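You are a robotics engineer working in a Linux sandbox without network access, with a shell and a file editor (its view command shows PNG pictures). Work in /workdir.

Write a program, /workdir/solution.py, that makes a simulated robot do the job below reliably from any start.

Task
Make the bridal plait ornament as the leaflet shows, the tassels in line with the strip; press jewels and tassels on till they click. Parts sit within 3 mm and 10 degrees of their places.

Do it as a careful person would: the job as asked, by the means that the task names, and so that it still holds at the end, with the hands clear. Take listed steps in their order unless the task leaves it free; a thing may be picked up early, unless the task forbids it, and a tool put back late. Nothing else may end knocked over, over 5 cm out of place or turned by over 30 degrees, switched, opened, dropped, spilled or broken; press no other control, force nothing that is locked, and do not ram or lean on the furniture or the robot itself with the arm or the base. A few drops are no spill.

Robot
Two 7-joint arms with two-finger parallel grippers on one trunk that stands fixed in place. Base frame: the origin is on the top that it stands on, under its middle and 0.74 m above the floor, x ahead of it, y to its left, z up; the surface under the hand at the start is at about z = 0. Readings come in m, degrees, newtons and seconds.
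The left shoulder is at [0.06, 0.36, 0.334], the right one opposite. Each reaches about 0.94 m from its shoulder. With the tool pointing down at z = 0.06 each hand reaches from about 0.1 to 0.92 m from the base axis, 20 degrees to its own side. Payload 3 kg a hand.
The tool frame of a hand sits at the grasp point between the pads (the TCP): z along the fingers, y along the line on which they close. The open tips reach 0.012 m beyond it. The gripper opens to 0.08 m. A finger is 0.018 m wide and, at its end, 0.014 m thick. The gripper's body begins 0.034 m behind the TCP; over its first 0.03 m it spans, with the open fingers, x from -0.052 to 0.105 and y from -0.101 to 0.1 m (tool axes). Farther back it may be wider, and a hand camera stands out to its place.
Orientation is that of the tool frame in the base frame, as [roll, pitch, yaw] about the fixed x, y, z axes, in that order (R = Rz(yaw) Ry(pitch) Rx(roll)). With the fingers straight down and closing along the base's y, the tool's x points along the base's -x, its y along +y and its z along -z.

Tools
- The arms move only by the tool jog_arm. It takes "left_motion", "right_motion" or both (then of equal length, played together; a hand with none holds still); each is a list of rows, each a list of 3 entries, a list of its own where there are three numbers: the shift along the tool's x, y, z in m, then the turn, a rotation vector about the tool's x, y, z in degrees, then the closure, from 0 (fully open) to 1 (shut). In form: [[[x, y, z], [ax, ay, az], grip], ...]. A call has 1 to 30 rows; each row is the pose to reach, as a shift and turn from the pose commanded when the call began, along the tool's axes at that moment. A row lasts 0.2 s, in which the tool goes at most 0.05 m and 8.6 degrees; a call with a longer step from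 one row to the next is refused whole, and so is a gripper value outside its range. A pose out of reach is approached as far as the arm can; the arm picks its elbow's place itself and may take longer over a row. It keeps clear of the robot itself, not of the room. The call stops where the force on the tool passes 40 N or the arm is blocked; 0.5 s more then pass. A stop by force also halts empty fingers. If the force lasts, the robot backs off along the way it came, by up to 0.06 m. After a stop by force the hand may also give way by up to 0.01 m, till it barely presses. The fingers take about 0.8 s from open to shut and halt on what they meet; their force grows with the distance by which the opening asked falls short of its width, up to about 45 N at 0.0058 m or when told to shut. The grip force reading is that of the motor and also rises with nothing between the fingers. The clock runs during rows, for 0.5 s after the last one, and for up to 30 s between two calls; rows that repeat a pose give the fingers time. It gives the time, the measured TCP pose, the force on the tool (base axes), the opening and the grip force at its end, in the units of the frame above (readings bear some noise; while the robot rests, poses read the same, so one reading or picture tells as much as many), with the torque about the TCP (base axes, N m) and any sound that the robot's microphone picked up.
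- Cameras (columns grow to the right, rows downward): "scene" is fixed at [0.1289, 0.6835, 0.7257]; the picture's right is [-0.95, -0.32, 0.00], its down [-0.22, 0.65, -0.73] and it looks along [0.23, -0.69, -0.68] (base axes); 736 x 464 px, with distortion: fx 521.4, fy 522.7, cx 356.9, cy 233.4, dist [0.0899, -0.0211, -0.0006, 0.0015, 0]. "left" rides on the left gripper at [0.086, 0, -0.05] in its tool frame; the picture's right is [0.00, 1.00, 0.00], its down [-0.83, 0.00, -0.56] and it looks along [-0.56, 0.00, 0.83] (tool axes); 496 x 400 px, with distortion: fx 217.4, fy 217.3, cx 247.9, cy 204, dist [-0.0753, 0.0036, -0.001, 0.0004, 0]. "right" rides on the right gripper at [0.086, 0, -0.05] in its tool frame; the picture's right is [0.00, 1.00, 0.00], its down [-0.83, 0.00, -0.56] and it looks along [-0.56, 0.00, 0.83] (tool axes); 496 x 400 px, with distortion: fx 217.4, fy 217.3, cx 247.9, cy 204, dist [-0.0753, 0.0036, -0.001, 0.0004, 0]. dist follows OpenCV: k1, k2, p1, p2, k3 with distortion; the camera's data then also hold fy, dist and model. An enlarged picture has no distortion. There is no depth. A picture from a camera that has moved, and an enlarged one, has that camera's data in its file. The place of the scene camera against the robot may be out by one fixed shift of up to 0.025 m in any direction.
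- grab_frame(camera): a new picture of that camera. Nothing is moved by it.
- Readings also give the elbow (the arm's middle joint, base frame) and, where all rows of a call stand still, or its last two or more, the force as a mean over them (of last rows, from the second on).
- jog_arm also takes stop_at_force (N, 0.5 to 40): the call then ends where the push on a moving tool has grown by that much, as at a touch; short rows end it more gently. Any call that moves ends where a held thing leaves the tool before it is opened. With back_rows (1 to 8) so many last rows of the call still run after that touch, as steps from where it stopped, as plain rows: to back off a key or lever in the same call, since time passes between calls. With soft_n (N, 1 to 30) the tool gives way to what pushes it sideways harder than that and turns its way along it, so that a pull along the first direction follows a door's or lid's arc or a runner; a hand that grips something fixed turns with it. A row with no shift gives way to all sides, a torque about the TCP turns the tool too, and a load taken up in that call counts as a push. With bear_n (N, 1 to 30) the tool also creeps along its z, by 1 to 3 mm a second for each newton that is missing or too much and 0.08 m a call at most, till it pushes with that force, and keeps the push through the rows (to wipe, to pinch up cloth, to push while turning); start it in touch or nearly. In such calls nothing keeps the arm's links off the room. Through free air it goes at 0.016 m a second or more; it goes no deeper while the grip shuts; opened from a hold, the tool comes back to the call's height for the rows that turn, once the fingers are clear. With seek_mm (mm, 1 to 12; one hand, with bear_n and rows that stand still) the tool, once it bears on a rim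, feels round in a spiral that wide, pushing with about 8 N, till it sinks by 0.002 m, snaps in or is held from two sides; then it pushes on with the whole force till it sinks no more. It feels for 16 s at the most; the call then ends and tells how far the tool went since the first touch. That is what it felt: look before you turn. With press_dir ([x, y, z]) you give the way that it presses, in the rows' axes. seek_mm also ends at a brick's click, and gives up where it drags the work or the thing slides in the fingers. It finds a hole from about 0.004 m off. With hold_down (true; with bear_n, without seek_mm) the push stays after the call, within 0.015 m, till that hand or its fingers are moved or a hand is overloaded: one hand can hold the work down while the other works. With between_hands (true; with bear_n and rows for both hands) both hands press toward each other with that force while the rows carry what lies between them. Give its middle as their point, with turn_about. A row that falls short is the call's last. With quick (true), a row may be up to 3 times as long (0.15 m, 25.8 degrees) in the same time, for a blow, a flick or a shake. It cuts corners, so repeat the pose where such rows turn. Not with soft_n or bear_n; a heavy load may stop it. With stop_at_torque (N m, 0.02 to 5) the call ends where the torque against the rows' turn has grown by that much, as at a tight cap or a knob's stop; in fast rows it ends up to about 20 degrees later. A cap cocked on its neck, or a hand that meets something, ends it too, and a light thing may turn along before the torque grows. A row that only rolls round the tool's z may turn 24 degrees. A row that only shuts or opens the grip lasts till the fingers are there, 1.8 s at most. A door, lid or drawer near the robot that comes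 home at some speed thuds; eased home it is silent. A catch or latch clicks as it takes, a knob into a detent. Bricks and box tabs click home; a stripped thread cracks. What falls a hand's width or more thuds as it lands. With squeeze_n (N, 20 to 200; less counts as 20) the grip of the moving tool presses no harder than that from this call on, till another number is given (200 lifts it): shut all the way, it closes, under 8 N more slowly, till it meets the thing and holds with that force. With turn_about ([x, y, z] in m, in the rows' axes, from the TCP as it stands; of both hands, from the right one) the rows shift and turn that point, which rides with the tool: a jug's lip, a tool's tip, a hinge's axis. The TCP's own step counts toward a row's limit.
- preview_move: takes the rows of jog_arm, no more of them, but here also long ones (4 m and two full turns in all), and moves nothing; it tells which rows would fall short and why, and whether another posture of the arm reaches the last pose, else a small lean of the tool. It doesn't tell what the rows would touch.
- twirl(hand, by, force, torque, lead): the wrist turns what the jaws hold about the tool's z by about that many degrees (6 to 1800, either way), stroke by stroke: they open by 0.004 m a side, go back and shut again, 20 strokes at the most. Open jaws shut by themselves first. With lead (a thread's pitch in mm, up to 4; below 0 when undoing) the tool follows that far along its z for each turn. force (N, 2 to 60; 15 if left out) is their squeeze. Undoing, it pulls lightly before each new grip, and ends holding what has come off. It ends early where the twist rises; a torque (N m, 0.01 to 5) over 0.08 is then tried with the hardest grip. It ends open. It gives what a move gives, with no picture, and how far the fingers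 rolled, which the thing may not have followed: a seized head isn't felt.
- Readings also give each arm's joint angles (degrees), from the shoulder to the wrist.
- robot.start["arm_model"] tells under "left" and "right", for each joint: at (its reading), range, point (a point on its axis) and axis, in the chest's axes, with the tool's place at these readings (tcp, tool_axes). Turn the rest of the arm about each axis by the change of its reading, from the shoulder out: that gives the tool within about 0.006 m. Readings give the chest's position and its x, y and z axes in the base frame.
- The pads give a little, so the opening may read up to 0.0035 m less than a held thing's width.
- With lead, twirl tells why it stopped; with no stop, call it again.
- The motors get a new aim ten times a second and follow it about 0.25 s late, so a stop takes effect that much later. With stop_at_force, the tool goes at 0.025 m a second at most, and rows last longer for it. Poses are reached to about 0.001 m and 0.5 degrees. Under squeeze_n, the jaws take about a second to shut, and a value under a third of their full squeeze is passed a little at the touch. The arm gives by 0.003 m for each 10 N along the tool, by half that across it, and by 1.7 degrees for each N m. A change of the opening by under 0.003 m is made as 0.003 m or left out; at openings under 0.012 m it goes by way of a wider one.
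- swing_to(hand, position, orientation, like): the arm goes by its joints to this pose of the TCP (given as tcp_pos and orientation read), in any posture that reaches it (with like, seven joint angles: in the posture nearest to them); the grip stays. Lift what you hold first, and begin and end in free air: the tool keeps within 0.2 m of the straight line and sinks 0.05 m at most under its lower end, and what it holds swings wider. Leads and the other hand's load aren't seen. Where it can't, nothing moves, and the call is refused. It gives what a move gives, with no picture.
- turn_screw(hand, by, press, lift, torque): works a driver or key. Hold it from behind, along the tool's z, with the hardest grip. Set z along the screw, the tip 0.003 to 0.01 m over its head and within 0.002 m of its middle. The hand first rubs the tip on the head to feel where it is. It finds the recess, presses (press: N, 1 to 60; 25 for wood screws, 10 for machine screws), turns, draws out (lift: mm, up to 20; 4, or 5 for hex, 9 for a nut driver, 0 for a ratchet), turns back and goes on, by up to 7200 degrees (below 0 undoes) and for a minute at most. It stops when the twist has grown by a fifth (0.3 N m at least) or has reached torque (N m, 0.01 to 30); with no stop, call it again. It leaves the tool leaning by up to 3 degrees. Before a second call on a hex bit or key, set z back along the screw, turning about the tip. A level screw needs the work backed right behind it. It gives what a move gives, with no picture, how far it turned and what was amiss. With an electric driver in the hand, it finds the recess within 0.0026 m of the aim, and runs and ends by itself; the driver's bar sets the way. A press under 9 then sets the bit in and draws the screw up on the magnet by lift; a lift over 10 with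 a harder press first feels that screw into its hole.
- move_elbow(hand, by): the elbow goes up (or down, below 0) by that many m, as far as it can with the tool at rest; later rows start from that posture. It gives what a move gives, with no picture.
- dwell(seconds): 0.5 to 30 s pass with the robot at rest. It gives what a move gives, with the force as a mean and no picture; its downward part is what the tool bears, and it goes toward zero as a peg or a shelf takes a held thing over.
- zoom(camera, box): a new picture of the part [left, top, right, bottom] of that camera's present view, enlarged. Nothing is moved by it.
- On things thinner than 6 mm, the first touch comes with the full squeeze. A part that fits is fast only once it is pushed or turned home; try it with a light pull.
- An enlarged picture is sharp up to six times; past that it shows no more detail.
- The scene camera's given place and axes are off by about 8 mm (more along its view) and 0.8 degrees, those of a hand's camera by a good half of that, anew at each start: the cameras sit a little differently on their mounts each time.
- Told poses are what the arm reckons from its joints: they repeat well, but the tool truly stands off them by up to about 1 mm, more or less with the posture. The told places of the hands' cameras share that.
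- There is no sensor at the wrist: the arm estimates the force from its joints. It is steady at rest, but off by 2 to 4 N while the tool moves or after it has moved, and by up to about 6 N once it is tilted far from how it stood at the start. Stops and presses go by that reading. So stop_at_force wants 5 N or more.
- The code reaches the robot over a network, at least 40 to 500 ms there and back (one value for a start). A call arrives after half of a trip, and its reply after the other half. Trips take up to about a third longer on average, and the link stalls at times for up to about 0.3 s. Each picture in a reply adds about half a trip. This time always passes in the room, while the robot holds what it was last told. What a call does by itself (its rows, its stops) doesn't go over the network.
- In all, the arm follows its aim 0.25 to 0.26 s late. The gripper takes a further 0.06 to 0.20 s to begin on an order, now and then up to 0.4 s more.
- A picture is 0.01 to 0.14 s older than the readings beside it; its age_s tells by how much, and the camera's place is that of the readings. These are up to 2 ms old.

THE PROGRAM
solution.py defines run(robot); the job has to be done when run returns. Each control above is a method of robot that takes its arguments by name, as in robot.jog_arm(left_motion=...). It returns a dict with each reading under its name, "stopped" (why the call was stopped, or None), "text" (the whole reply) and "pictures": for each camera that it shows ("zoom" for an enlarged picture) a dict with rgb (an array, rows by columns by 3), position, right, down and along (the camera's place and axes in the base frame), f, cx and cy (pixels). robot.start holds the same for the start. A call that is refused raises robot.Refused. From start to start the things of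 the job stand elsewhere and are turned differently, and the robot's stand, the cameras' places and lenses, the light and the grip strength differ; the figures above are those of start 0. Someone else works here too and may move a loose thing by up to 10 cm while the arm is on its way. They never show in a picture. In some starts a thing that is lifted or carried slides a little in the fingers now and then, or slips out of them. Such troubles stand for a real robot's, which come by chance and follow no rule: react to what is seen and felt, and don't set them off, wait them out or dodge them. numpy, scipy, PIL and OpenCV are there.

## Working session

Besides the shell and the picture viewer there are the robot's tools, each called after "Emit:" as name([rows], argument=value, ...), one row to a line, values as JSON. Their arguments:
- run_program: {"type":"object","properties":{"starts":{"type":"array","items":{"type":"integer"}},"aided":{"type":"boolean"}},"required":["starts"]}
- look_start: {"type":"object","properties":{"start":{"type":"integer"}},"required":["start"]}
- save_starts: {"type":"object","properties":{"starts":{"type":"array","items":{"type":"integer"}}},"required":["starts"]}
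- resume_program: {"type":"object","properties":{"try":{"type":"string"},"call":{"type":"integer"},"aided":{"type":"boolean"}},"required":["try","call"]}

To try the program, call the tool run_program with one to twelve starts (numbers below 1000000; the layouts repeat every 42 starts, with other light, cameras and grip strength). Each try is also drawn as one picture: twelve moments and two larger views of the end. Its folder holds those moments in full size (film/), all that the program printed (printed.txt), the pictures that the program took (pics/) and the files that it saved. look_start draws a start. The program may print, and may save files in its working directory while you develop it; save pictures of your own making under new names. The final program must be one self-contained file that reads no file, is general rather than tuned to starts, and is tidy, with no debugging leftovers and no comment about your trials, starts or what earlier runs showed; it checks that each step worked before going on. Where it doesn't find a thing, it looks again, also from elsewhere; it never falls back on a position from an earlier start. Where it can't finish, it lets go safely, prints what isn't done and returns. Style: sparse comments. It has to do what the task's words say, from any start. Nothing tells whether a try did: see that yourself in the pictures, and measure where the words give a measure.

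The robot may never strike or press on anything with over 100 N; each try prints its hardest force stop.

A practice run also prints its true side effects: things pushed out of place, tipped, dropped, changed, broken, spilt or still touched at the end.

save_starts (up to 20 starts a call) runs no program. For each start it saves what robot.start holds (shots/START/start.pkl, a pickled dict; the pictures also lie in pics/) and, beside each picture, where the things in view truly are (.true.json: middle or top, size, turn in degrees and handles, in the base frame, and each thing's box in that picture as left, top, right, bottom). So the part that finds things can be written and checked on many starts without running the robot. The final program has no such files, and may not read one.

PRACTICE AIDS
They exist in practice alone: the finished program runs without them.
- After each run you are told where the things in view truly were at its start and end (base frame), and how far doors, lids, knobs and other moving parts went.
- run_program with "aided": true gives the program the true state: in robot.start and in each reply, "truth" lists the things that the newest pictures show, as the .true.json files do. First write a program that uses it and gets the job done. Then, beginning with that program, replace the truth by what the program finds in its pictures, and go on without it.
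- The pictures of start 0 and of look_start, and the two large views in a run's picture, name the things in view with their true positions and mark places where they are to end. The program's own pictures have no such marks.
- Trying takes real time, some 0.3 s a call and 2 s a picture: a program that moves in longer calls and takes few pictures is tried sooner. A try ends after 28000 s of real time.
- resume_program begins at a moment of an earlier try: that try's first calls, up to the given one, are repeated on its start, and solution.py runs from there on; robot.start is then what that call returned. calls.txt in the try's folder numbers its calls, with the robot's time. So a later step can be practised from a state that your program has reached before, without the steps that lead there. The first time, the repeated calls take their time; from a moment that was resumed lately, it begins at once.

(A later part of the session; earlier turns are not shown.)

Emit:
run_program(starts=[2057,2094,2100,2101,2102,2103], aided=true)

```text
start 2057: the program ran to its end; ended at 760 s after 548 calls; force stops 0; side effects: none; picture: runs/055_start2057/film.png
truly, at the start (base frame, m): large bud wreath middle [0.448, -0.013, 0.028], turned -90.0 degrees; large bud wreath middle [0.448, 0.242, 0.028], turned -59.0 degrees; medium bud wreath middle [0.448, -0.183, 0.028], turned -28.0 degrees; medium bud wreath middle [0.448, 0.157, 0.028], turned 3.0 degrees; small bud wreath middle [0.448, -0.098, 0.028], turned 34.0 degrees; small bud wreath middle [0.448, 0.072, 0.028], turned 65.0 degrees; jewel middle [0.287, 0.055, 0.019], turned 124.0 degrees; jewel middle [0.171, 0.078, 0.007], turned 163.0 degrees; jewel middle [0.18, -0.274, 0.007],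 turned -123.0 degrees; jewel middle [0.188, -0.236, 0.007], turned -144.0 degrees; jewel middle [0.205, -0.103, 0.007], turned -139.0 degrees; jewel middle [0.187, 0.016, 0.007], turned -82.0 degrees; tassel middle [0.283, 0.246, 0.022], turned -90.0 degrees; tassel middle [0.183, 0.148, 0.01], turned 133.0 degrees; tassel middle [0.18, 0.25, 0.01], turned 53.0 degrees; plait ornament leaflet middle [0.611, -0.038, 0.133], turned -87.0 degrees
truly, at the end (base frame, m): large bud wreath middle [0.355, -0.249, 0.025], turned -149.0 degrees; large bud wreath middle [0.354, -0.186, 0.025], turned -103.0 degrees; medium bud wreath middle [0.353, -0.126, 0.025], turned 2.0 degrees; medium bud wreath middle [0.353, -0.071, 0.025], turned -11.0 degrees; small bud wreath middle [0.353, -0.02, 0.025], turned 79.0 degrees; small bud wreath middle [0.353, 0.026, 0.025], turned 109.0 degrees; jewel middle [0.353, -0.02, 0.038], turned 139.0 degrees; jewel middle [0.353, -0.07, 0.038], turned 133.0 degrees; jewel middle [0.354, -0.249, 0.038], turned -93.0 degrees; jewel middle [0.354, -0.185, 0.038], turned 113.0 degrees; jewel middle [0.353, -0.125, 0.038], turned -62.0 degrees; jewel middle [0.352, 0.026, 0.038], turned -67.0 degrees; tassel middle [0.352, 0.126, 0.031], turned -91.0 degrees; tassel middle [0.325, 0.095, 0.031], turned -88.0 degrees; tassel middle [0.377, 0.096, 0.031], turned -89.0 degrees
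The ornament is complete.

start 2094: the program ran to its end; ended at 753 s after 553 calls; force stops 0; side effects: none; picture: runs/055_start2094/film.png
truly, at the start (base frame, m): large bud wreath middle [0.448, 0.087, 0.028], turned -90.0 degrees; large bud wreath middle [0.448, 0.342, 0.028], turned -59.0 degrees; medium bud wreath middle [0.448, -0.083, 0.028], turned -28.0 degrees; medium bud wreath middle [0.448, 0.257, 0.028], turned 3.0 degrees; small bud wreath middle [0.448, 0.002, 0.028], turned 34.0 degrees; small bud wreath middle [0.448, 0.172, 0.028], turned 65.0 degrees; jewel middle [0.231, 0.068, 0.019], turned 122.0 degrees; jewel middle [0.194, 0.321, 0.007], turned -92.0 degrees; jewel middle [0.241, -0.213, 0.019], turned 14.0 degrees; jewel middle [0.19, -0.231, 0.007], turned 85.0 degrees; jewel middle [0.175, -0.186, 0.007], turned -171.0 degrees; jewel middle [0.205, 0.004, 0.01], turned 99.0 degrees; tassel middle [0.229, 0.336, 0.022], turned 87.0 degrees; tassel middle [0.308, 0.342, 0.022], turned -115.0 degrees; tassel middle [0.318, 0.248, 0.022], turned 21.0 degrees; plait ornament leaflet middle [0.628, 0.09, 0.133], turned -92.0 degrees
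truly, at the end (base frame, m): large bud wreath middle [0.353, -0.15, 0.025], turned -120.0 degrees; large bud wreath middle [0.352, -0.085, 0.025], turned -119.0 degrees; medium bud wreath middle [0.353, -0.026, 0.025], turned 2.0 degrees; medium bud wreath middle [0.353, 0.029, 0.025], turned 18.0 degrees; small bud wreath middle [0.353, 0.08, 0.025], turned 64.0 degrees; small bud wreath middle [0.353, 0.126, 0.025], turned -40.0 degrees; jewel middle [0.354, 0.08, 0.038], turned 107.0 degrees; jewel middle [0.353, -0.085, 0.038], turned -133.0 degrees; jewel middle [0.353, -0.026, 0.038], turned 29.0 degrees; jewel middle [0.354, 0.126, 0.038], turned 102.0 degrees; jewel middle [0.352, -0.149, 0.038], turned -156.0 degrees; jewel middle [0.353, 0.029, 0.038], turned -136.0 degrees; tassel middle [0.379, 0.195, 0.031], turned -89.0 degrees; tassel middle [0.328, 0.195, 0.031], turned -89.0 degrees; tassel middle [0.354, 0.225, 0.031], turned -90.0 degrees
The ornament is complete.

start 2100: the program ran to its end; ended at 742 s after 521 calls; force stops 0; side effects: none; picture: runs/055_start2100/film.png
truly, at the start (base frame, m): large bud wreath middle [0.448, 0.087, 0.028], turned -90.0 degrees; large bud wreath middle [0.448, 0.342, 0.028], turned -59.0 degrees; medium bud wreath middle [0.448, -0.083, 0.028], turned -28.0 degrees; medium bud wreath middle [0.448, 0.257, 0.028], turned 3.0 degrees; small bud wreath middle [0.448, 0.002, 0.028], turned 34.0 degrees; small bud wreath middle [0.448, 0.172, 0.028], turned 65.0 degrees; jewel middle [0.355, -0.256, 0.019], turned -62.0 degrees; jewel middle [0.207, 0.26, 0.007], turned -75.0 degrees; jewel middle [0.229, -0.255, 0.019], turned -13.0 degrees; jewel middle [0.191, -0.032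, 0.007], turned 76.0 degrees; jewel middle [0.254, 0.207, 0.019], turned -42.0 degrees; jewel middle [0.312, -0.245, 0.019], turned -130.0 degrees; tassel middle [0.18, 0.176, 0.01], turned -147.0 degrees; tassel middle [0.342, 0.333, 0.022], turned 101.0 degrees; tassel middle [0.235, 0.085, 0.022], turned 80.0 degrees; plait ornament leaflet middle [0.613, 0.08, 0.133], turned -94.0 degrees
truly, at the end (base frame, m): large bud wreath middle [0.354, -0.15, 0.025], turned -134.0 degrees; large bud wreath middle [0.353, -0.086, 0.025], turned -118.0 degrees; medium bud wreath middle [0.352, -0.027, 0.025], turned 18.0 degrees; medium bud wreath middle [0.352, 0.029, 0.025], turned 40.0 degrees; small bud wreath middle [0.352, 0.079, 0.025], turned 79.0 degrees; small bud wreath middle [0.352, 0.125, 0.025], turned 27.0 degrees; jewel middle [0.353, -0.026, 0.038], turned -46.0 degrees; jewel middle [0.353, -0.086, 0.038], turned -134.0 degrees; jewel middle [0.354, -0.15, 0.038], turned 2.0 degrees; jewel middle [0.351, 0.125, 0.038], turned 106.0 degrees; jewel middle [0.352, 0.079, 0.038], turned -56.0 degrees; jewel middle [0.352, 0.029, 0.038], turned -114.0 degrees; tassel middle [0.377, 0.195, 0.031], turned -90.0 degrees; tassel middle [0.35, 0.225, 0.031], turned -89.0 degrees; tassel middle [0.325, 0.195, 0.031], turned -90.0 degrees
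The ornament is complete.

start 2101: the program ran to its end; ended at 557 s after 475 calls; force stops 0; side effects: none; picture: runs/055_start2101/film.png
truly, at the start (base frame, m): large bud wreath middle [0.448, 0.087, 0.028], turned -90.0 degrees; large bud wreath middle [0.448, 0.342, 0.028], turned -59.0 degrees; medium bud wreath middle [0.448, -0.083, 0.028], turned -28.0 degrees; medium bud wreath middle [0.448, 0.257, 0.028], turned 3.0 degrees; small bud wreath middle [0.448, 0.002, 0.028], turned 34.0 degrees; small bud wreath middle [0.448, 0.172, 0.028], turned 65.0 degrees; jewel middle [0.272, -0.252, 0.019], turned -52.0 degrees; jewel middle [0.226, 0.174, 0.019], turned 157.0 degrees; jewel middle [0.185, -0.261, 0.007], turned -36.0 degrees; jewel middle [0.392, -0.232, 0.019], turned -170.0 degrees; jewel middle [0.458, -0.142, 0.019], turned 14.0 degrees; jewel middle [0.255, 0.1, 0.019], turned -157.0 degrees; tassel middle [0.32, 0.317, 0.022], turned -156.0 degrees; tassel middle [0.363, 0.266, 0.022], turned 178.0 degrees; tassel middle [0.322, 0.365, 0.022], turned 180.0 degrees; plait ornament leaflet middle [0.617, 0.052, 0.133], turned -91.0 degrees
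truly, at the end (base frame, m): large bud wreath middle [0.353, -0.148, 0.025], turned -134.0 degrees; large bud wreath middle [0.353, -0.085, 0.025], turned -119.0 degrees; medium bud wreath middle [0.353, -0.025, 0.025], turned 18.0 degrees; medium bud wreath middle [0.354, 0.03, 0.025], turned -12.0 degrees; small bud wreath middle [0.353, 0.081, 0.025], turned 79.0 degrees; small bud wreath middle [0.354, 0.127, 0.025], turned 35.0 degrees; jewel middle [0.354, -0.025, 0.038], turned -38.0 degrees; jewel middle [0.354, 0.03, 0.038], turned 142.0 degrees; jewel middle [0.353, -0.148, 0.038], turned -11.0 degrees; jewel middle [0.353, -0.084, 0.038], turned -169.0 degrees; jewel middle [0.354, 0.081, 0.038], turned 44.0 degrees; jewel middle [0.354, 0.127, 0.038], turned -170.0 degrees; tassel middle [0.328, 0.196, 0.031], turned -90.0 degrees; tassel middle [0.354, 0.226, 0.031], turned -90.0 degrees; tassel middle [0.38, 0.196, 0.031], turned -90.0 degrees
The ornament is complete.

start 2102: the program ran to its end; ended at 649 s after 539 calls; force stops 0; side effects: none; picture: runs/055_start2102/film.png
truly, at the start (base frame, m): large bud wreath middle [0.448, -0.013, 0.028], turned -90.0 degrees; large bud wreath middle [0.448, 0.242, 0.028], turned -59.0 degrees; medium bud wreath middle [0.448, -0.183, 0.028], turned -28.0 degrees; medium bud wreath middle [0.448, 0.157, 0.028], turned 3.0 degrees; small bud wreath middle [0.448, -0.098, 0.028], turned 34.0 degrees; small bud wreath middle [0.448, 0.072, 0.028], turned 65.0 degrees; jewel middle [0.416, -0.259, 0.019], turned -78.0 degrees; tassel middle [0.183, 0.311, 0.01], turned -150.0 degrees; tassel middle [0.353, 0.207, 0.022], turned -130.0 degrees; plait ornament leaflet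 middle [0.608, -0.019, 0.133], turned -91.0 degrees; plait strip middle [0.353, -0.09, 0.025], turned -90.0 degrees; plait board middle [0.353, -0.028, 0.013], turned -90.0 degrees; silk kerchief middle [0.363, 0.459, 0.026], its own corners [[0.255, 0.44, 0.064], [0.275, 0.555, 0.0], [0.503, 0.421, 0.001], [0.413, 0.335, 0.036]], 27% lying open
truly, at the end (base frame, m): large bud wreath middle [0.352, -0.248, 0.025], turned -149.0 degrees; large bud wreath middle [0.353, -0.184, 0.025], turned -104.0 degrees; medium bud wreath middle [0.353, -0.124, 0.025], turned 17.0 degrees; medium bud wreath middle [0.353, -0.07, 0.025], turned 47.0 degrees; small bud wreath middle [0.354, -0.019, 0.025], turned 79.0 degrees; small bud wreath middle [0.354, 0.027, 0.025], turned 109.0 degrees; jewel middle [0.353, -0.124, 0.038], turned 63.0 degrees; jewel middle [0.353, -0.184, 0.038], turned 13.0 degrees; jewel middle [0.352, -0.248, 0.038], turned -30.0 degrees; jewel middle [0.354, 0.027, 0.038], turned -91.0 degrees; jewel middle [0.354, -0.019, 0.038], turned -138.0 degrees; jewel middle [0.353, -0.069, 0.038], turned -33.0 degrees; tassel middle [0.381, 0.097, 0.031], turned -91.0 degrees; tassel middle [0.328, 0.097, 0.031], turned -90.0 degrees; tassel middle [0.355, 0.127, 0.031], turned -91.0 degrees
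The ornament is complete.

start 2103: the program ran to its end; ended at 991 s after 599 calls; force stops 0; side effects: none; picture: runs/055_start2103/film.png
truly, at the start (base frame, m): large bud wreath middle [0.448, 0.087, 0.028], turned -90.0 degrees; large bud wreath middle [0.448, 0.342, 0.028], turned -59.0 degrees; medium bud wreath middle [0.448, -0.083, 0.028], turned -28.0 degrees; medium bud wreath middle [0.448, 0.257, 0.028], turned 3.0 degrees; small bud wreath middle [0.448, 0.002, 0.028], turned 34.0 degrees; small bud wreath middle [0.448, 0.172, 0.028], turned 65.0 degrees; jewel middle [0.194, 0.221, 0.007], turned -22.0 degrees; jewel middle [0.247, 0.187, 0.019], turned -95.0 degrees; jewel middle [0.178, -0.147, 0.007], turned -78.0 degrees; jewel middle [0.189, -0.093, 0.007], turned 29.0 degrees; jewel middle [0.259, 0.312, 0.019], turned 43.0 degrees; jewel middle [0.203, -0.018, 0.007], turned 28.0 degrees; tassel middle [0.313, 0.253, 0.022], turned 15.0 degrees; tassel middle [0.349, 0.436, 0.01], turned 172.0 degrees; tassel middle [0.165, 0.114, 0.01], turned 90.0 degrees; plait ornament leaflet middle [0.619, 0.071, 0.133], turned -87.0 degrees
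truly, at the end (base frame, m): large bud wreath middle [0.351, -0.149, 0.025], turned -134.0 degrees; large bud wreath middle [0.35, -0.085, 0.025], turned -119.0 degrees; medium bud wreath middle [0.35, -0.025, 0.025], turned 2.0 degrees; medium bud wreath middle [0.35, 0.03, 0.025], turned 48.0 degrees; small bud wreath middle [0.35, 0.08, 0.025], turned 63.0 degrees; small bud wreath middle [0.35, 0.126, 0.025], turned 110.0 degrees; jewel middle [0.35, 0.08, 0.038], turned -66.0 degrees; jewel middle [0.35, 0.126, 0.038], turned -110.0 degrees; jewel middle [0.35, -0.026, 0.038], turned -48.0 degrees; jewel middle [0.35, -0.085, 0.038], turned 44.0 degrees; jewel middle [0.35, -0.149, 0.038], turned 17.0 degrees; jewel middle [0.35, 0.029, 0.038], turned -46.0 degrees; tassel middle [0.35, 0.225, 0.031], turned -90.0 degrees; tassel middle [0.375, 0.195, 0.031], turned -89.0 degrees; tassel middle [0.323, 0.195, 0.031], turned -89.0 degrees
The ornament is complete.
```

```bash
cd /workdir && python dev/sum.py 055 400 | head -80; wc -l src/*.py; cat mk.sh; cat dev/trace.py
```

```text
##### 055_start2057 548  760 END 19 real 724 cpu 53 MB 520 []
  green jewel 5 | 360:relay(w20 t-33>52); 376:relay(w20 t-15>52)
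  tassel 2 | 461:relay(w13.5 t0>0)
  tassel 3 | 506:relay(w68.5 t-15>-15)
##### 055_start2094 553  753 END 19 real 707 cpu 46 MB 521 []
  green jewel 3 | 318:relay(w20 t-15>52)
  tassel 3 | 508:relay(w68.5 t-15>-15)
##### 055_start2100 521  742 END 14 real 698 cpu 39 MB 520 []
  green jewel 5 | 367:LOC[2.3, 0.2, -0.2] 0/0; 380:slide[2.7, 0.6, -0.8]t0; stops=4
  tassel 1 | 434:relay(w20 t0>0)
##### 055_start2101 475  557 END 7 real 577 cpu 38 MB 520 []
##### 055_start2102 539  649 END 24 real 661 cpu 50 MB 519 []
  tassel 3 | 464:relay(w68.5 t-30>-33); 499:relay(w68.5 t-33>58); previews=12
##### 055_start2103 599  990 END 21 real 891 cpu 62 MB 520 []
  tassel 3 | 491:relay(w68.5 t-25>52); 524:relay(w68.5 t-33>52); 545:relay(w68.5 t0>-25); 563:relay(w20 t15>15); previews=4
  104 src/a_geom.py
  318 src/b_vision.py
  154 src/bb_overview.py
  271 src/c_arm.py
  348 src/d_room.py
  504 src/e_job.py
 1699 total
#!/bin/bash
cd /workdir; cat src/a_geom.py src/b_vision.py src/bb_overview.py src/c_arm.py src/d_room.py src/e_job.py > solution.py
[ "$1" = t ] && cat dev/trace.py >> solution.py
python -m py_compile solution.py && wc -l solution.py

import builtins,time,pickle,traceback
_log=open('log.txt','w'); np.set_printoptions(suppress=True,precision=1,linewidth=200)
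_T={'t':[],'time':0,'n':0,'pic':None,'t0':time.time()}; _D=open('trace.pkl','wb')
def log(*a): builtins.print(f"{_T['n']:3d} {_T['time']:4.0f}",*a,file=_log,flush=True)
class _Rb:
    def __init__(s,r): s.r=r; s.start=r.start; s.Refused=r.Refused
    def __getattr__(s,k):
        f=getattr(s.r,k)
        def g(**kw):
            _T['n']+=1
            try: d=f(**kw)
            except s.Refused as e: log('  REFUSED',k,str(e)[:150]); raise
            _T['time']=d.get('time_s',_T['time'])
            if k=='zoom':
                t=d.get('truth',[]); _T['t']=t['things'] if isinstance(t,dict) else t
                p=dict(d['pictures']['zoom']); p['rgb']=cv2.imencode('.png',p['rgb'])[1]; _T['pic']=p
                st=[f.name for f in traceback.extract_stack() if f.name in ('overlook','calibrate','inspect','decide','holding','find_pin','look_around','check_seat')]
                J=_T['job']; P=J.part; a=[a for a in J.arms if a.name==kw['camera']][0]
                pickle.dump(dict(n=_T['n'],tag=st[-1] if st else '',pic=p,mount=a.mount,tool=(a.place,a.axes),truth=_T['t'],arm=a.name,part=P and (P.kind.name,P.kind.shape.radius,P.place,P.axes),strip=(J.room.origin,J.room.heading)),_D); _D.flush()
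            if k=='preview_move' and 'fall short' in d['text']: log('    preview',d['text'][28:170].replace('\n',' '))
            if d.get('right_elbow') is not None and (J:=_T.get('job')) and not J.arms[1].parked and k!='swing_to' and (lw:=J.arms[1].leeway(d['right_elbow']))<0.04: log('    ELBOW',k,round(lw,3),d['right_joint angles'])
            if k=='move_elbow': _T['el']=_T.get('el',0)+1
            if d.get('heard'): log('    heard',d['heard'])
            if d.get('stopped'): a=_T['job'].arm; log('    stop',d['stopped'].split(': ',1)[-1][:60],a and np.array(d[a.name+'_tcp_pos'])*1000,a and d[a.name+'_wrist_force'])
            return d
        return g
def _err(part,pose=None):
    mid=part.middle if pose is None else pose[0]+pose[1]@part.kind.shape.middle
    T=[t for t in _T['t'] if part.kind.name in t['name']]
    if not T: return ''
    t=min(T,key=lambda t:np.linalg.norm(t['centre']-mid)); return f"| true-est {(t['centre']-mid)*1000} tilt {t['tilt']} yaw {t['yaw']}"
def _pose(p): return f"{p[0]*1000} h{heading_of(p[1])%360:.0f} t{np.degrees(np.arctan2(p[1][2,0],-p[1][2,2])):.0f}"
def _hold(h): return f"{h[0]*1000} pitch {np.degrees(np.arctan2(h[1][0,2],-h[1][2,2])):.1f} yaw {bearing(h[1][:,0]):.0f}"
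def _wrap(name,before=None,after=None):
    f=getattr(Job,name)
    def g(s,*a,**k):
        if before and (m:=before(s,*a)): log(m)
        r=f(s,*a,**k)
        if after and (m:=after(s,r,*a)): log(m)
        return r
    setattr(Job,name,g)
_wrap('calibrate',None,lambda s,r:f"cal {s.arm.name} {s.arm.mount*[1e3,1e3,1e3,1,1,1]} {s.room.origin*1000} {s.room.heading:.2f}")
_stock=lambda s,r,*a:"stock "+' '.join(f"{p.kind.name[0]}{str(p.colour)[0]}({p.middle[0]*1000:.0f},{p.middle[1]*1000:.0f}){p.score:.2f}" for p in s.room.loose)
_wrap('take_stock',None,_stock); _wrap('look_around',None,_stock)
_wrap('fill',lambda s,seat:f"== {seat.name}  (real {time.time()-_T['t0']:.0f} cpu {time.process_time():.0f})")
_wrap('locate',None,lambda s,r,p,*a:f"  loc {s.arm.name[0]} {p.colour} {p.place*1000} lean {lean(p.axes):.0f} yaw {bearing(p.axes[:,0]):.0f} {_err(p)}")
_wrap('take',lambda s,p,pl:f"  take {pl.cost:.1f} w{pl.handle.width} a{pl.handle.aside:.0f} s{pl.handle.askew} {_pose(pl.pick)} -> {'FIT' if pl.fits else 'RELAY'} {_pose(pl.drop)}",lambda s,r,*a:f"    width {s.arm.width*1000:.1f} held {_hold(s.held)} j{s.arm.joints.round()}")
_wrap('holding',None,lambda s,r:f"    holding {r} w{s.arm.width*1000:.1f}" if not r or s.part.kind is LARGE else None)
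def _slide(s,*a):
    if not _T['t']: return
    s.arm.look(s.arm.place,0.03); p=carried(s.held,s.arm.pose); mid=p[0]+p[1]@s.part.kind.shape.middle
    t=min(_T['t'],key=lambda t:np.linalg.norm(t['centre']-mid)); return f"    slide(tool) {(t['centre']-mid)@s.arm.axes*1000} tilt {t['tilt']}/{lean(p[1]):.0f} yaw {t['yaw']}"
_wrap('press_home',_slide)
_wrap('straighten',None,lambda s,r:f"    straight h{heading_of(s.arm.axes)%360:.1f} {_err(s.part,carried(s.held,s.arm.pose))}")
_wrap('find_pin',None,lambda s,r,seat:f"    pin origin {s.room.origin[:2]*1000}")
_wrap('release',lambda s:f"    release {_pose((s.arm.place,s.arm.axes))} j{s.arm.joints.round()}")
_wrap('recover',lambda s,e,*a:f"  SETBACK {type(e).__name__} {str(e)[:110]} {_err(s.part) if s.part else ''}")
_wrap('unwind',lambda s:f"  UNWIND Error {_pose(s.arm.aim)} j{s.arm.joints.round()}",lambda s,r:f"    unwound j{s.arm.joints.round()}")
def _dump(s,e,seat):
    if _T.setdefault('dumps',0)<6 and not isinstance(e,(Lost,Slipped)):
        _T['dumps']+=1; P=lambda p:(p.kind.name,p.kind.shape.radius,p.colour,p.place,p.axes,p.score,p is s.part)
        pickle.dump(dict(tall=np.float16(s.room.tall),cloth=np.float16(s.room.cloth),strip=(s.room.origin,s.room.heading),loose=[P(p) for p in s.room.loose],seats=[x.part and P(x.part) for x in s.room.seats],seat=s.room.seats.index(seat),arm=s.arm and s.arm.name,aim=s.arm and s.arm.aim,held=s.held),open(f"dump{_T['n']}.pkl",'wb'))
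_wrap('recover',_dump)
def run(robot):
    _T['job']=j=Job(_Rb(robot))
    try: j.run()
    except Exception: log(traceback.format_exc()); print('CRASH')
    log('END',_T.get('el'),f"real {time.time()-_T['t0']:.0f} cpu {time.process_time():.0f} MB {__import__('resource').getrusage(0).ru_maxrss//1000}",[s.name for s in j.room.seats if not s.part])
```

```bash
cd /workdir && cat src/e_job.py
```

```text
# ---------------------------------------------------------------- the job

TILES = [(u, v, u + 156, v + 140) for u in (40, 170, 300) for v in (0, 138)]
VIEWPOINTS = [(0.38, 0.2), (0.46, 0.16), (0.36, 0.12), (0.44, 0.27)]
CALIBRATION_POSES = [(60, 0, 0.03, 0.09), (0, 25, 0.06, 0.1), (-30, 0, 0, 0.06), (-100, 0, 0.06, 0.07),
                     (-170, 0, 0.02, 0.09), (-170, 20, 0.03, 0.06)]
FIRM_SQUEEZE, GENTLE_SQUEEZE = 7, 3.6
ATTEMPTS, MISHAPS = 30, 4
STRIP_TO_WALL = 0.57


def varied(options, pose_of):
    """The options, less those whose tool axes are much like those of an earlier one."""
    earlier = []
    for option in options:
        if all(np.abs(pose_of(option)[1] - axes).max() > min(0.04 * len(earlier), 0.3) for axes in earlier):
            earlier.append(pose_of(option)[1])
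            yield option


class Job:
    def __init__(self, robot):
        self.arms = [Arm(robot, "left"), Arm(robot, "right")]
        self.room = Room(self.arms)
        self.arm = self.part = self.plan = self.held = self.obstacle = self.doubt = None
        self.viewpoints, self.poor_views, self.mishaps = itertools.cycle(VIEWPOINTS), [], 0

    # -- moving

    def way(self, pose, *then):
        """Way points to the pose that keep clear of the room and that the arm can follow, or None."""
        arm, room = self.arm, self.room
        points = hand_points(max(arm.opening, arm.width))
        if self.held:
            points = np.vstack([points, self.part.kind.shape.points @ self.held[1].T + self.held[0]])
        for z in (TRAVEL_Z, 0.13, 0.33):
            start, end = [(at_height(place, max(place[2], z)), axes) for place, axes in (arm.aim, pose)]
            out, back = [(room.berth(place), axes) for place, axes in (start, end)]
            upright = [(arm.home(z)[0], tool_axes(heading_of(axes))) for _, axes in (start, end)]
            for detour in ([], [out, back], [out, *upright, back], [out, arm.home(z), back]):
                crossing = arm.route([start, *detour, end], 0.02)[len(arm.route([start], 0.02)):]
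                free = all(room.rise(points, *step) < 0 and arm.passes(*step) for step in crossing)
                if free and arm.reaches([start, *detour, end, pose, *then]):
                    return [start, *detour, end, pose]
        return None

    def follow(self, way):
        self.arm.move(*way, step=0.025 if self.held else 0.04)

    def go(self, *poses):
        """Go to the first of the poses to which there is a way."""
        if not (way := next(filter(None, map(self.way, poses)), None)):
            raise Setback("no free way")
        self.follow(way)

    def withdraw(self, z=TRAVEL_Z):
        """Lift the hand. Close to an arm's base it has to back out along the fingers first."""
        arm, (place, axes) = self.arm, self.arm.aim
        while place[2] < z and self.room.rise(OPEN_HAND, at_height(place, z), axes) == np.inf:
            place = place - 6 * MM * axes[:, 2]
        if apart(place, arm.aim[0]) > MM:
            arm.move((place, axes), step=0.005)
        arm.lift(z)
        if abs(arm.joints[4]) > 60 and not self.way(arm.home(0.2)):
            self.unwind()

    def unwind(self):
        """Reach free air without turning the tool, then swing the wound-up wrist back into its usual posture."""
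        arm, (place, axes) = self.arm, self.arm.aim
        out, home = self.room.berth(at_height(place, 0.2)), arm.home(0.2)[0]
        self.go(*[(out + share * (home - out), axes) for share in (0, 0.3, 0.6, 1)])
        arm.come_out()

    def use(self, arm):
        """Bring this arm out and the other one out of the way."""
        if self.arm is arm:
            return
        if self.arm:
            self.go(self.arm.home(0.2))
            self.arm.park()
        self.arm = arm
        if arm:
            arm.come_out()

    # -- looking

    def overlook(self):
        self.use(None)
        (x, y), views = next(self.viewpoints), []
        for arm in self.arms:
            arm.park()
        for arm in self.arms:
            arm.swing(np.array([x, y * arm.side, 0.34]), tool_axes(180, 20))
            views.append([arm.zoom(box) for box in TILES])
            arm.cast = colour_cast(views[-1])
            for view in views[-1]:
                view.cast = arm.cast
            arm.park()
        return views

    def take_stock(self, views):
        room, overviews = self.room, [Overview(tiles) for tiles in views]
        room.map_surroundings(overviews)
        room.phantoms.clear()
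        parts = [part for arm, overview in zip(self.arms, overviews) for part in room.sightings(overview)
                 if part.middle[1] * arm.side > -0.04]
        room.loose = distinct(parts)
        room.refresh()

    def prepare(self):
        """Find the strip, calibrate both hand cameras on its studs and list the parts."""
        room, views = self.room, self.overlook()
        overviews = [Overview(tiles) for tiles in views]
        strips = [strip for overview in overviews for strip in overview.strips()]
        if not strips:
            raise Setback("the strip is not in sight")
        room.origin, room.heading = strips[-1]
        room.map_surroundings(overviews)
        room.refresh()
        for arm, tiles in zip(self.arms, views):
            arm.wall = room.origin[1] - STRIP_TO_WALL
            self.use(arm)
            self.calibrate()
            for view in tiles:
                view.remount(arm.mount)
        self.take_stock(views)

    def calibrate(self):
        arm, room, sights = self.arm, self.room, []
        studs = [entry[0] for entry in PATTERN]
        mid = min(range(1, 5), key=lambda i: abs(apart(room.on_strip(studs[i], 0), arm.shoulder) - 0.52))
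        for roll, tilt, ahead, below in CALIBRATION_POSES:
            target = room.on_strip(studs[mid], 0, SHOULDER_Z)
            outward = bearing(target - arm.shoulder)
            axes = tool_axes(180 + outward + arm.side * roll, tilt)
            ways = (self.way((target - axes @ [ahead, 0, below] + extra * level(outward), axes))
                    for extra in (0, 0.04, 0.08))
            if way := next(filter(None, ways), None):
                self.follow(way)
                nearest = sorted(studs, key=lambda along: apart(room.on_strip(along, 0), arm.camera().hit(
                    arm.camera().centre, SHOULDER_Z)))
                sights += [(along, *sight) for along in nearest[:3] for sight in self.sight_stud(along)]
        if len(sights) < 8:
            raise Setback("too few studs in sight")

        def errors(x):
            out = [x[:3] / 25, x[3:6] / 2.5]
            for along, view, pixel in sights:
                view.remount(np.append(x[:3] * MM, x[3:6]))
                stud = at_height(room.origin[:2] + x[6:8] * MM, SHOULDER_Z) + along * MM * level(room.heading + x[8])
                out.append((view.project(stud) - pixel) / (view.scale(stud) * MM))
            return np.concatenate(out)

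        result = least_squares(errors, np.zeros(9), loss="soft_l1", f_scale=0.3)
        if np.percentile(np.abs(result.fun[6:]), 75) > 1.5:
            raise Setback("the studs do not match")
        arm.mount = np.append(result.x[:3] * MM, result.x[3:6])
        room.origin, room.heading = room.origin + at_height(result.x[6:8], 0) * MM, room.heading + result.x[8]

    def sight_stud(self, along):
        stud = self.room.on_strip(along, 0, SHOULDER_Z)
        view = self.arm.look(stud, 0.032)
        coarse, fine = appraise(view, stud_evidence, stud, 2, 8)
        score, place, _ = STUD.fit([fine], *STUD.find(coarse, stud, np.eye(3), 0.02)[1:], ANY[:2])
        pixel = view.project(place)
        if score > 20 and min(*pixel, *(view.rgb.shape[1::-1] - pixel)) > 50:
            yield view, pixel

    def vantage(self, part, wish):
        """Go to where the part can be seen from two sides, near the tool axes wished for; give the second pose."""
        arm, options, headings = self.arm, [], heading_of(wish[1]) + np.arange(0, 360, 15)
        failed = [axes for point, axes in self.poor_views if apart(point, part.middle) < 0.015]
        for heading, tilt in itertools.product(headings, (0, 15, -15, 30, 42, 52, 58)):
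            axes = tool_axes(heading, tilt)
            other = np.abs(axes - wish[1]).max() + 4 * sum(np.abs(axes - poor).max() < 0.6 for poor in failed)
            for back, stride in itertools.product((0, 0.03, 0.06), (0.06, 0.045, -0.06)):
                near = at_height(wish[0] - back * level(heading), part.middle[2] + 0.062 + 0.6 * back)
                far = near + stride * (UP / 4 - level(heading))
                cost = max(arm.strain(near, axes), arm.strain(far, axes)) + other + (other > 0.01) + 60 * back
                if cost < np.inf and (hidden := self.room.hidden(part, (far, axes))) < 7:
                    options.append((cost - 10 * stride + hidden, (far, axes), (near, axes)))

        def fair(pose):
            return in_view(pose, np.vstack(part.pieces)) and self.room.rise(OPEN_HAND, *pose) < 0

        clear = (poses for _, *poses in sorted(options, key=first) if all(map(fair, poses)))
        for far, near in itertools.islice(varied(clear, first), 12):
            if way := self.way(far, near):
                self.follow(way)
                return near
        part.trouble[arm.name] += 4
        raise (Hemmed if sum(part.trouble.values()) > 4 else Setback)(f"no view of the {part.kind.name}")

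    def glance(self, part):
        radius, evidence = part.kind.shape.radius, part.kind.evidence
        if not self.room.ground[cells(part.middle)]:
            evidence = beside_board(evidence)
        view = self.arm.look(part.middle, radius + 0.016)
        return (view, *appraise(view, evidence, part.middle, 0.25 / radius ** 0.5, 0.7 / radius ** 0.5))

    def inspect(self, part, wish):
        self.arm.opening = FULL_OPENING
        near = self.vantage(part, wish)
        glances = [self.glance(part)]
        self.arm.move(near)
        glances.append(self.glance(part))
        self.locate(part, glances, part.kind.rests)
        return glances

    def locate(self, part, glances, rests=()):
        """Fit the part's pose to the pictures, trying the ways it may rest besides the one believed."""
        shape, (views, coarse, fine) = part.kind.shape, zip(*glances)
        guesses = [shape.find(coarse[0], part.middle - axes @ shape.middle, axes, 0.012)
                   for axes in (part.axes, *rests)]
        guesses = [(0, *part.pose), *guesses[:2], *best_of(guesses[2:], 5)]
        guesses += best_of([shape.triangulate(coarse, *guess[1:], 0.02) for guess in guesses], 3)
        fits = best_of([shape.fit(coarse, *guess[1:], ANY, 1, 0.25) for guess in guesses], 2)
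        _, place, axes = fits[0]
        for rolled in (axes @ turn([roll, 0, 0]) for roll in part.kind.lookalikes):
            fits.append((0, place + (axes - rolled) @ shape.middle, rolled))
        fits = [shape.fit(fine, *fit[1:]) for fit in fits]
        rivals = [fit for fit in fits if fit[0] > 0.85 * best_of(fits)[0][0]] or fits
        _, place, axes = max(rivals, key=lambda fit: sum(shape.support(view, *fit[1:]) for view in fine))
        level_lean, slack = (6, 5.5) if part.kind.snaps else (11, 3)
        likeness = [shape.likeness(view, place, axes) for view in fine]
        if min(likeness) < 0.35 or np.mean(likeness) < 0.55 or not self.room.admits(shape, place, axes):
            raise Lost(f"the {part.kind.name} is not where it was")
        if lean(axes) < level_lean:
            ground = self.room.ground[cells(place + axes @ shape.middle + lathe([(0, 7)]))].max()
            place = at_height(place, ground) if abs(place[2] - ground) < slack * MM else place
            _, place, axes = shape.fit(fine, place, turn(bearing(axes[:, 0]) * UP), ANY[[0, 1, 5]])
        part.place, part.axes, part.score = place, axes, 1.0
        if part.kind is JEWEL:
            gems = [(view.seen, shape.overlay(view, place, axes) == TINT) for view in views]
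            red, green = (sum(getattr(seen, c)[gem].sum() for seen, gem in gems) for c in ("red", "green"))
            if lean(axes) < 50:
                part.colour = "red" if red > green else "green"

    def look_around(self, point):
        """List anew the loose parts near the point."""
        arm, room = self.arm, self.room
        arm.opening = FULL_OPENING
        home, axes = arm.home(0.2)
        self.go(*[(at_height(point + share * (home - point), 0.2) - 0.04 * axes[:, 0], axes)
                  for share in (0, 0.3, 0.6, 1)])
        overview = Overview([arm.zoom((u, v, u + 150, v + 125)) for u in (100, 246) for v in (0, 122)])
        seen = [part for part in room.sightings(overview) if apart(part.middle, point) < 0.13]
        room.loose += distinct(seen, room.loose)
        room.refresh()

    # -- taking and placing

    def decide(self, part, seat):
        """Look at the part closely and go over it; give a plan for the arm in use, or None if the part is seated."""
        plan = next(Planner(self.room, part, seat).plans(), None)
        easiest = min(self.arms, key=lambda arm: abs(apart(part.middle, arm.shoulder) - 0.57) + part.trouble[arm.name])
        self.use(plan.arm if plan else easiest)
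        glances = self.inspect(part, plan.entry if plan else (part.middle, self.arm.axes))
        for _ in range(4):
            if self.seated(part, seat):
                return None
            for plan in itertools.islice(varied(Planner(self.room, part, seat).plans(), lambda plan: plan.pick), 16):
                hover = at_height(plan.entry[0], part.middle[2] + 0.062), plan.entry[1]
                if plan.arm is not self.arm or (way := self.way(hover, plan.entry, plan.pick)):
                    break
            else:
                break
            if plan.arm is not self.arm:
                part.trouble[self.arm.name] += 2
                self.use(plan.arm)
                glances = self.inspect(part, plan.entry)
                continue
            if np.abs(self.arm.axes - hover[1]).max() < 0.2 and apart(self.arm.place, hover[0]) < 0.02:
                return plan
            self.follow(way)
            if self.room.hidden(part, hover) > 4:
                return plan
            before = part.middle
            glances.append(self.glance(part))
            self.locate(part, glances)
            if np.linalg.norm(part.middle - before) < 0.7 * MM:
                return plan
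        part.trouble[self.arm.name] += 4
        raise Hemmed(f"no way to take the {part.kind.name}")

    def seated(self, part, seat):
        return (seat.takes(part) and not part.kind.snaps and lean(part.axes) < 6
                and np.linalg.norm(part.place - self.room.on_strip(*seat.stud, seat.z)) < 3 * MM)

    def take(self, part, plan):
        arm, handle, (place, axes) = self.arm, plan.handle, plan.pick
        part.balks.append(axes)
        arm.opening = handle.opening
        arm.move((at_height(plan.entry[0], arm.aim[0][2]), axes), plan.entry, step=0.008)
        arm.feel(place, step=0.005)
        if arm.place[2] > place[2] + 2.5 * MM:
            raise Obstructed("the fingers met something")
        arm.grip((handle.width - (FIRM_SQUEEZE if part.kind.snaps else GENTLE_SQUEEZE)) * MM)
        if part.kind is LARGE:
            arm.grip(arm.opening, 4)
            arm.grip(arm.opening, 4)
        self.plan, self.held = plan, handle.closed_on(*relative(part.pose, arm.pose))
        if not self.holding():
            self.release()
            raise Setback(f"the grip on the {part.kind.name} failed")
        self.withdraw()
        part.start_afresh()

    def holding(self):
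        """Whether the part is between the fingers. The large wreath is too soft to be felt, so it is looked for."""
        arm, shape = self.arm, self.part.kind.shape
        if self.part.kind is not LARGE:
            return arm.opening + 1.8 * MM < arm.width < (self.plan.handle.width + 3) * MM
        place, axes = carried(self.held, arm.pose)
        view = arm.look(place + axes @ shape.middle, shape.radius)
        stems = colours(view, place).stem
        return stems[shape.overlay(view, place, axes) == TINT].mean() > 0.15

    def release(self):
        arm, opening = self.arm, self.plan.handle.opening
        attempt(arm.ease)
        self.part.place, self.part.axes = carried(self.held, arm.pose)
        self.held = None
        self.room.refresh()
        for rows in (1, 3, 6):
            if attempt(arm.grip, opening, rows) and arm.width > opening - 4 * MM:
                break
        self.withdraw(TRAVEL_Z + 0.01)

    def set_down(self, seat):
        arm, part = self.arm, self.part
        part.place, part.axes = carried(self.held, arm.aim)
        planner, touched = Planner(self.room, part, seat), False
        while plan := planner.setting_down(self.plan._replace(pick=arm.aim, held=self.held)):
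            place, axes = carried(self.held, plan.drop)
            part.visits.append(place + axes @ part.kind.shape.middle)
            if way := self.way((plan.drop[0] + 0.024 * UP, plan.drop[1]), plan.drop):
                self.follow(way)
                arm.lower(plan.drop[0][2])
                if touched or arm.place[2] < plan.drop[0][2] + 9 * MM:
                    return self.release()
                touched = True
                arm.lift()
            berth = 0.06 if touched else 0.02
            planner.spots = [entry for entry in planner.spots if apart(entry[1], part.visits[-1]) > berth]
        raise Setback("no free place")

    def find_pin(self, seat):
        pin, shape = self.room.on_strip(*seat.stud, seat.pin_z), PIN if seat.kind.snaps else STUD
        for reach in (0.004, 0.012, 0.02):
            coarse, fine = appraise(self.arm.look(pin, reach + 0.018), stud_evidence, pin, 3, 10)
            score, place, _ = shape.fit([fine], *shape.find(coarse, pin, np.eye(3), reach)[1:], ANY[:2])
            if score > 12:
                self.room.origin = self.room.origin + place - pin
                return
        raise Mishap("the stud is not in sight")

    def fit_on(self, seat):
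        arm, room, axes = self.arm, self.room, self.plan.drop[1]
        self.go(beside(room.on_strip(*seat.stud), axes))
        self.find_pin(seat)
        home = room.on_strip(*seat.stud, seat.z) - axes @ self.held[0]
        tip = home[2] + seat.pin_z + PIN_LENGTH - seat.z
        arm.move((at_height(home, TRAVEL_Z), axes), (at_height(home, tip + 5 * MM), axes), step=0.02)
        if seat.kind.snaps:
            self.press_home(home, tip)
            room.loose.remove(self.part)
            seat.part = self.part
        else:
            with contextlib.suppress(Slipped):
                arm.lower(max(self.plan.drop[0][2], home[2] + MM))
        self.release()

    def press_home(self, home, tip):
        """Press till it clicks. A part that has slid in the pads stops on the pin's tip and is tried to each side."""
        arm, axes = self.arm, self.arm.aim[1]
        arm.clicked = False
        for shift in (0, 2.5, -2.5, 5, -5):
            if shift:
                aside = home + shift * MM * level(heading_of(axes))
                arm.move(*[(at_height(place, tip + 5 * MM), axes) for place in (arm.aim[0], aside)], step=0.005)
            for force in (12, 21, 27, 32, 32):
                if self.part.kind is TASSEL:
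                    self.straighten()
                attempt(arm.lower, home[2] - 0.015, force, 0.018 / force)
                if arm.clicked:
                    return
                if arm.place[2] > tip - 1.5 * MM:
                    break
            else:
                break
        raise Obstructed("no click")

    def straighten(self):
        """Bring the held tassel in line with the strip. It can swivel between the pads, but not once it has clicked."""
        arm, socket = self.arm, carried(self.held, self.arm.pose)[0]
        view, = appraise(arm.look(arm.place, 0.03), trinket_evidence, socket, 4)
        for finger in fingers(arm.width):
            outline = cv2.convexHull(np.int32(view.project(finger @ arm.axes.T + arm.place)))
            view.evidence *= cv2.fillConvexPoly(np.ones(view.index.shape, np.uint8), outline, 0)[..., None]
        askew = max(range(-15, 16),
                    key=lambda angle: TASSEL.shape.score([view], socket, turn((self.room.heading + angle) * UP)))
        if abs(askew) > 8:
            raise Setback("the tassel has shifted in the fingers")
        if abs(askew) > 2:
            attempt(arm.move, carried((arm.aim[0] - socket, arm.aim[1]), (socket, turn(-askew * UP))))

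    # -- the order of work

    def choose(self, seat):
        stud = self.room.on_strip(*seat.stud)
        parts = [part for part in self.room.loose if part.kind is seat.kind and part.colour in (seat.colour, None)]
        return min(parts, default=None, key=lambda part: apart(part.middle, stud) + (part.colour != seat.colour)
                   + 15 * max(0.75 - part.score, 0) + sum(part.trouble.values()) / 8 - (part is self.part))

    def advance(self, seat):
        """One step toward filling the seat: find its part, turn or move it, fit it or see that it is seated."""
        if not self.held:
            if self.doubt is not None:
                attempt(self.look_around, self.doubt)
            part = self.obstacle or next(iter(self.room.in_the_way(seat)), None) or self.choose(seat)
            self.part, self.obstacle, self.doubt = part, None, None
            if not part:
                return self.take_stock(self.overlook())
            plan = self.decide(part, seat)
            if not plan:
                self.room.loose.remove(part)
                seat.part = part
                return
            self.take(part, plan)
        if not self.holding():
            raise Slipped(f"the {self.part.kind.name} is not in the hand")
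        if self.plan.fits:
            self.fit_on(seat)
        else:
            self.set_down(seat)

    def recover(self, setback, seat):
        room, part = self.room, self.part
        if isinstance(setback, (Obstructed, Mishap)) and self.arm:
            self.doubt = self.arm.place
        if isinstance(setback, Mishap) and self.arm and part:
            part.trouble[self.arm.name] += 2
            part.balks.append(self.arm.axes)
        if self.held and self.holding():
            if not isinstance(setback, Slipped):
                self.plan = self.plan._replace(fits=False)
                part.balks.append(self.plan.pick[1])
        elif self.held or isinstance(setback, Lost):
            self.doubt = self.arm.place if self.held else part.middle
            self.poor_views.append((self.doubt, self.arm.axes))
            room.phantoms += [part] * (part.score < 0.8)
            room.loose.remove(part)
            self.held = None
        elif part and self.choose(seat) is part and (isinstance(setback, Hemmed) or len(part.balks) > 2):
            if isinstance(setback, Hemmed):
                room.brush_cloth(part.middle)
            others = [other for other in room.loose if other is not part and apart(other.middle, part.middle) < 0.14]
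            self.obstacle = min(others, default=None, key=lambda other: apart(other.middle, part.middle)
                                + sum(other.trouble.values()) + len(other.visits))
        if self.arm:
            self.withdraw()

    def fill(self, seat):
        for _ in range(ATTEMPTS):
            try:
                self.advance(seat)
            except Setback as setback:
                self.mishaps += isinstance(setback, Mishap)
                if self.mishaps >= MISHAPS:
                    break
                attempt(self.recover, setback, seat)
            if seat.part:
                self.mishaps = 0
                break
        self.let_go()

    def let_go(self):
        """Lower what is still in the hand till it rests on something, and open."""
        if self.held:
            attempt(self.arm.lower, 0.0)
            attempt(self.release)

    def run(self):
        if any(attempt(self.prepare) for _ in VIEWPOINTS):
            for seat in self.room.seats:
                if self.mishaps < MISHAPS and (not seat.below or seat.below.part):
                    self.fill(seat)
        attempt(self.use, None)
        missing = [seat.name for seat in self.room.seats if not seat.part]
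        print("Not done: " + ", ".join(missing) if missing else "The ornament is complete.")


def attempt(step, *arguments):
    try:
        step(*arguments)
    except Setback:
        return False
    return True


def run(robot):
    Job(robot).run()
```

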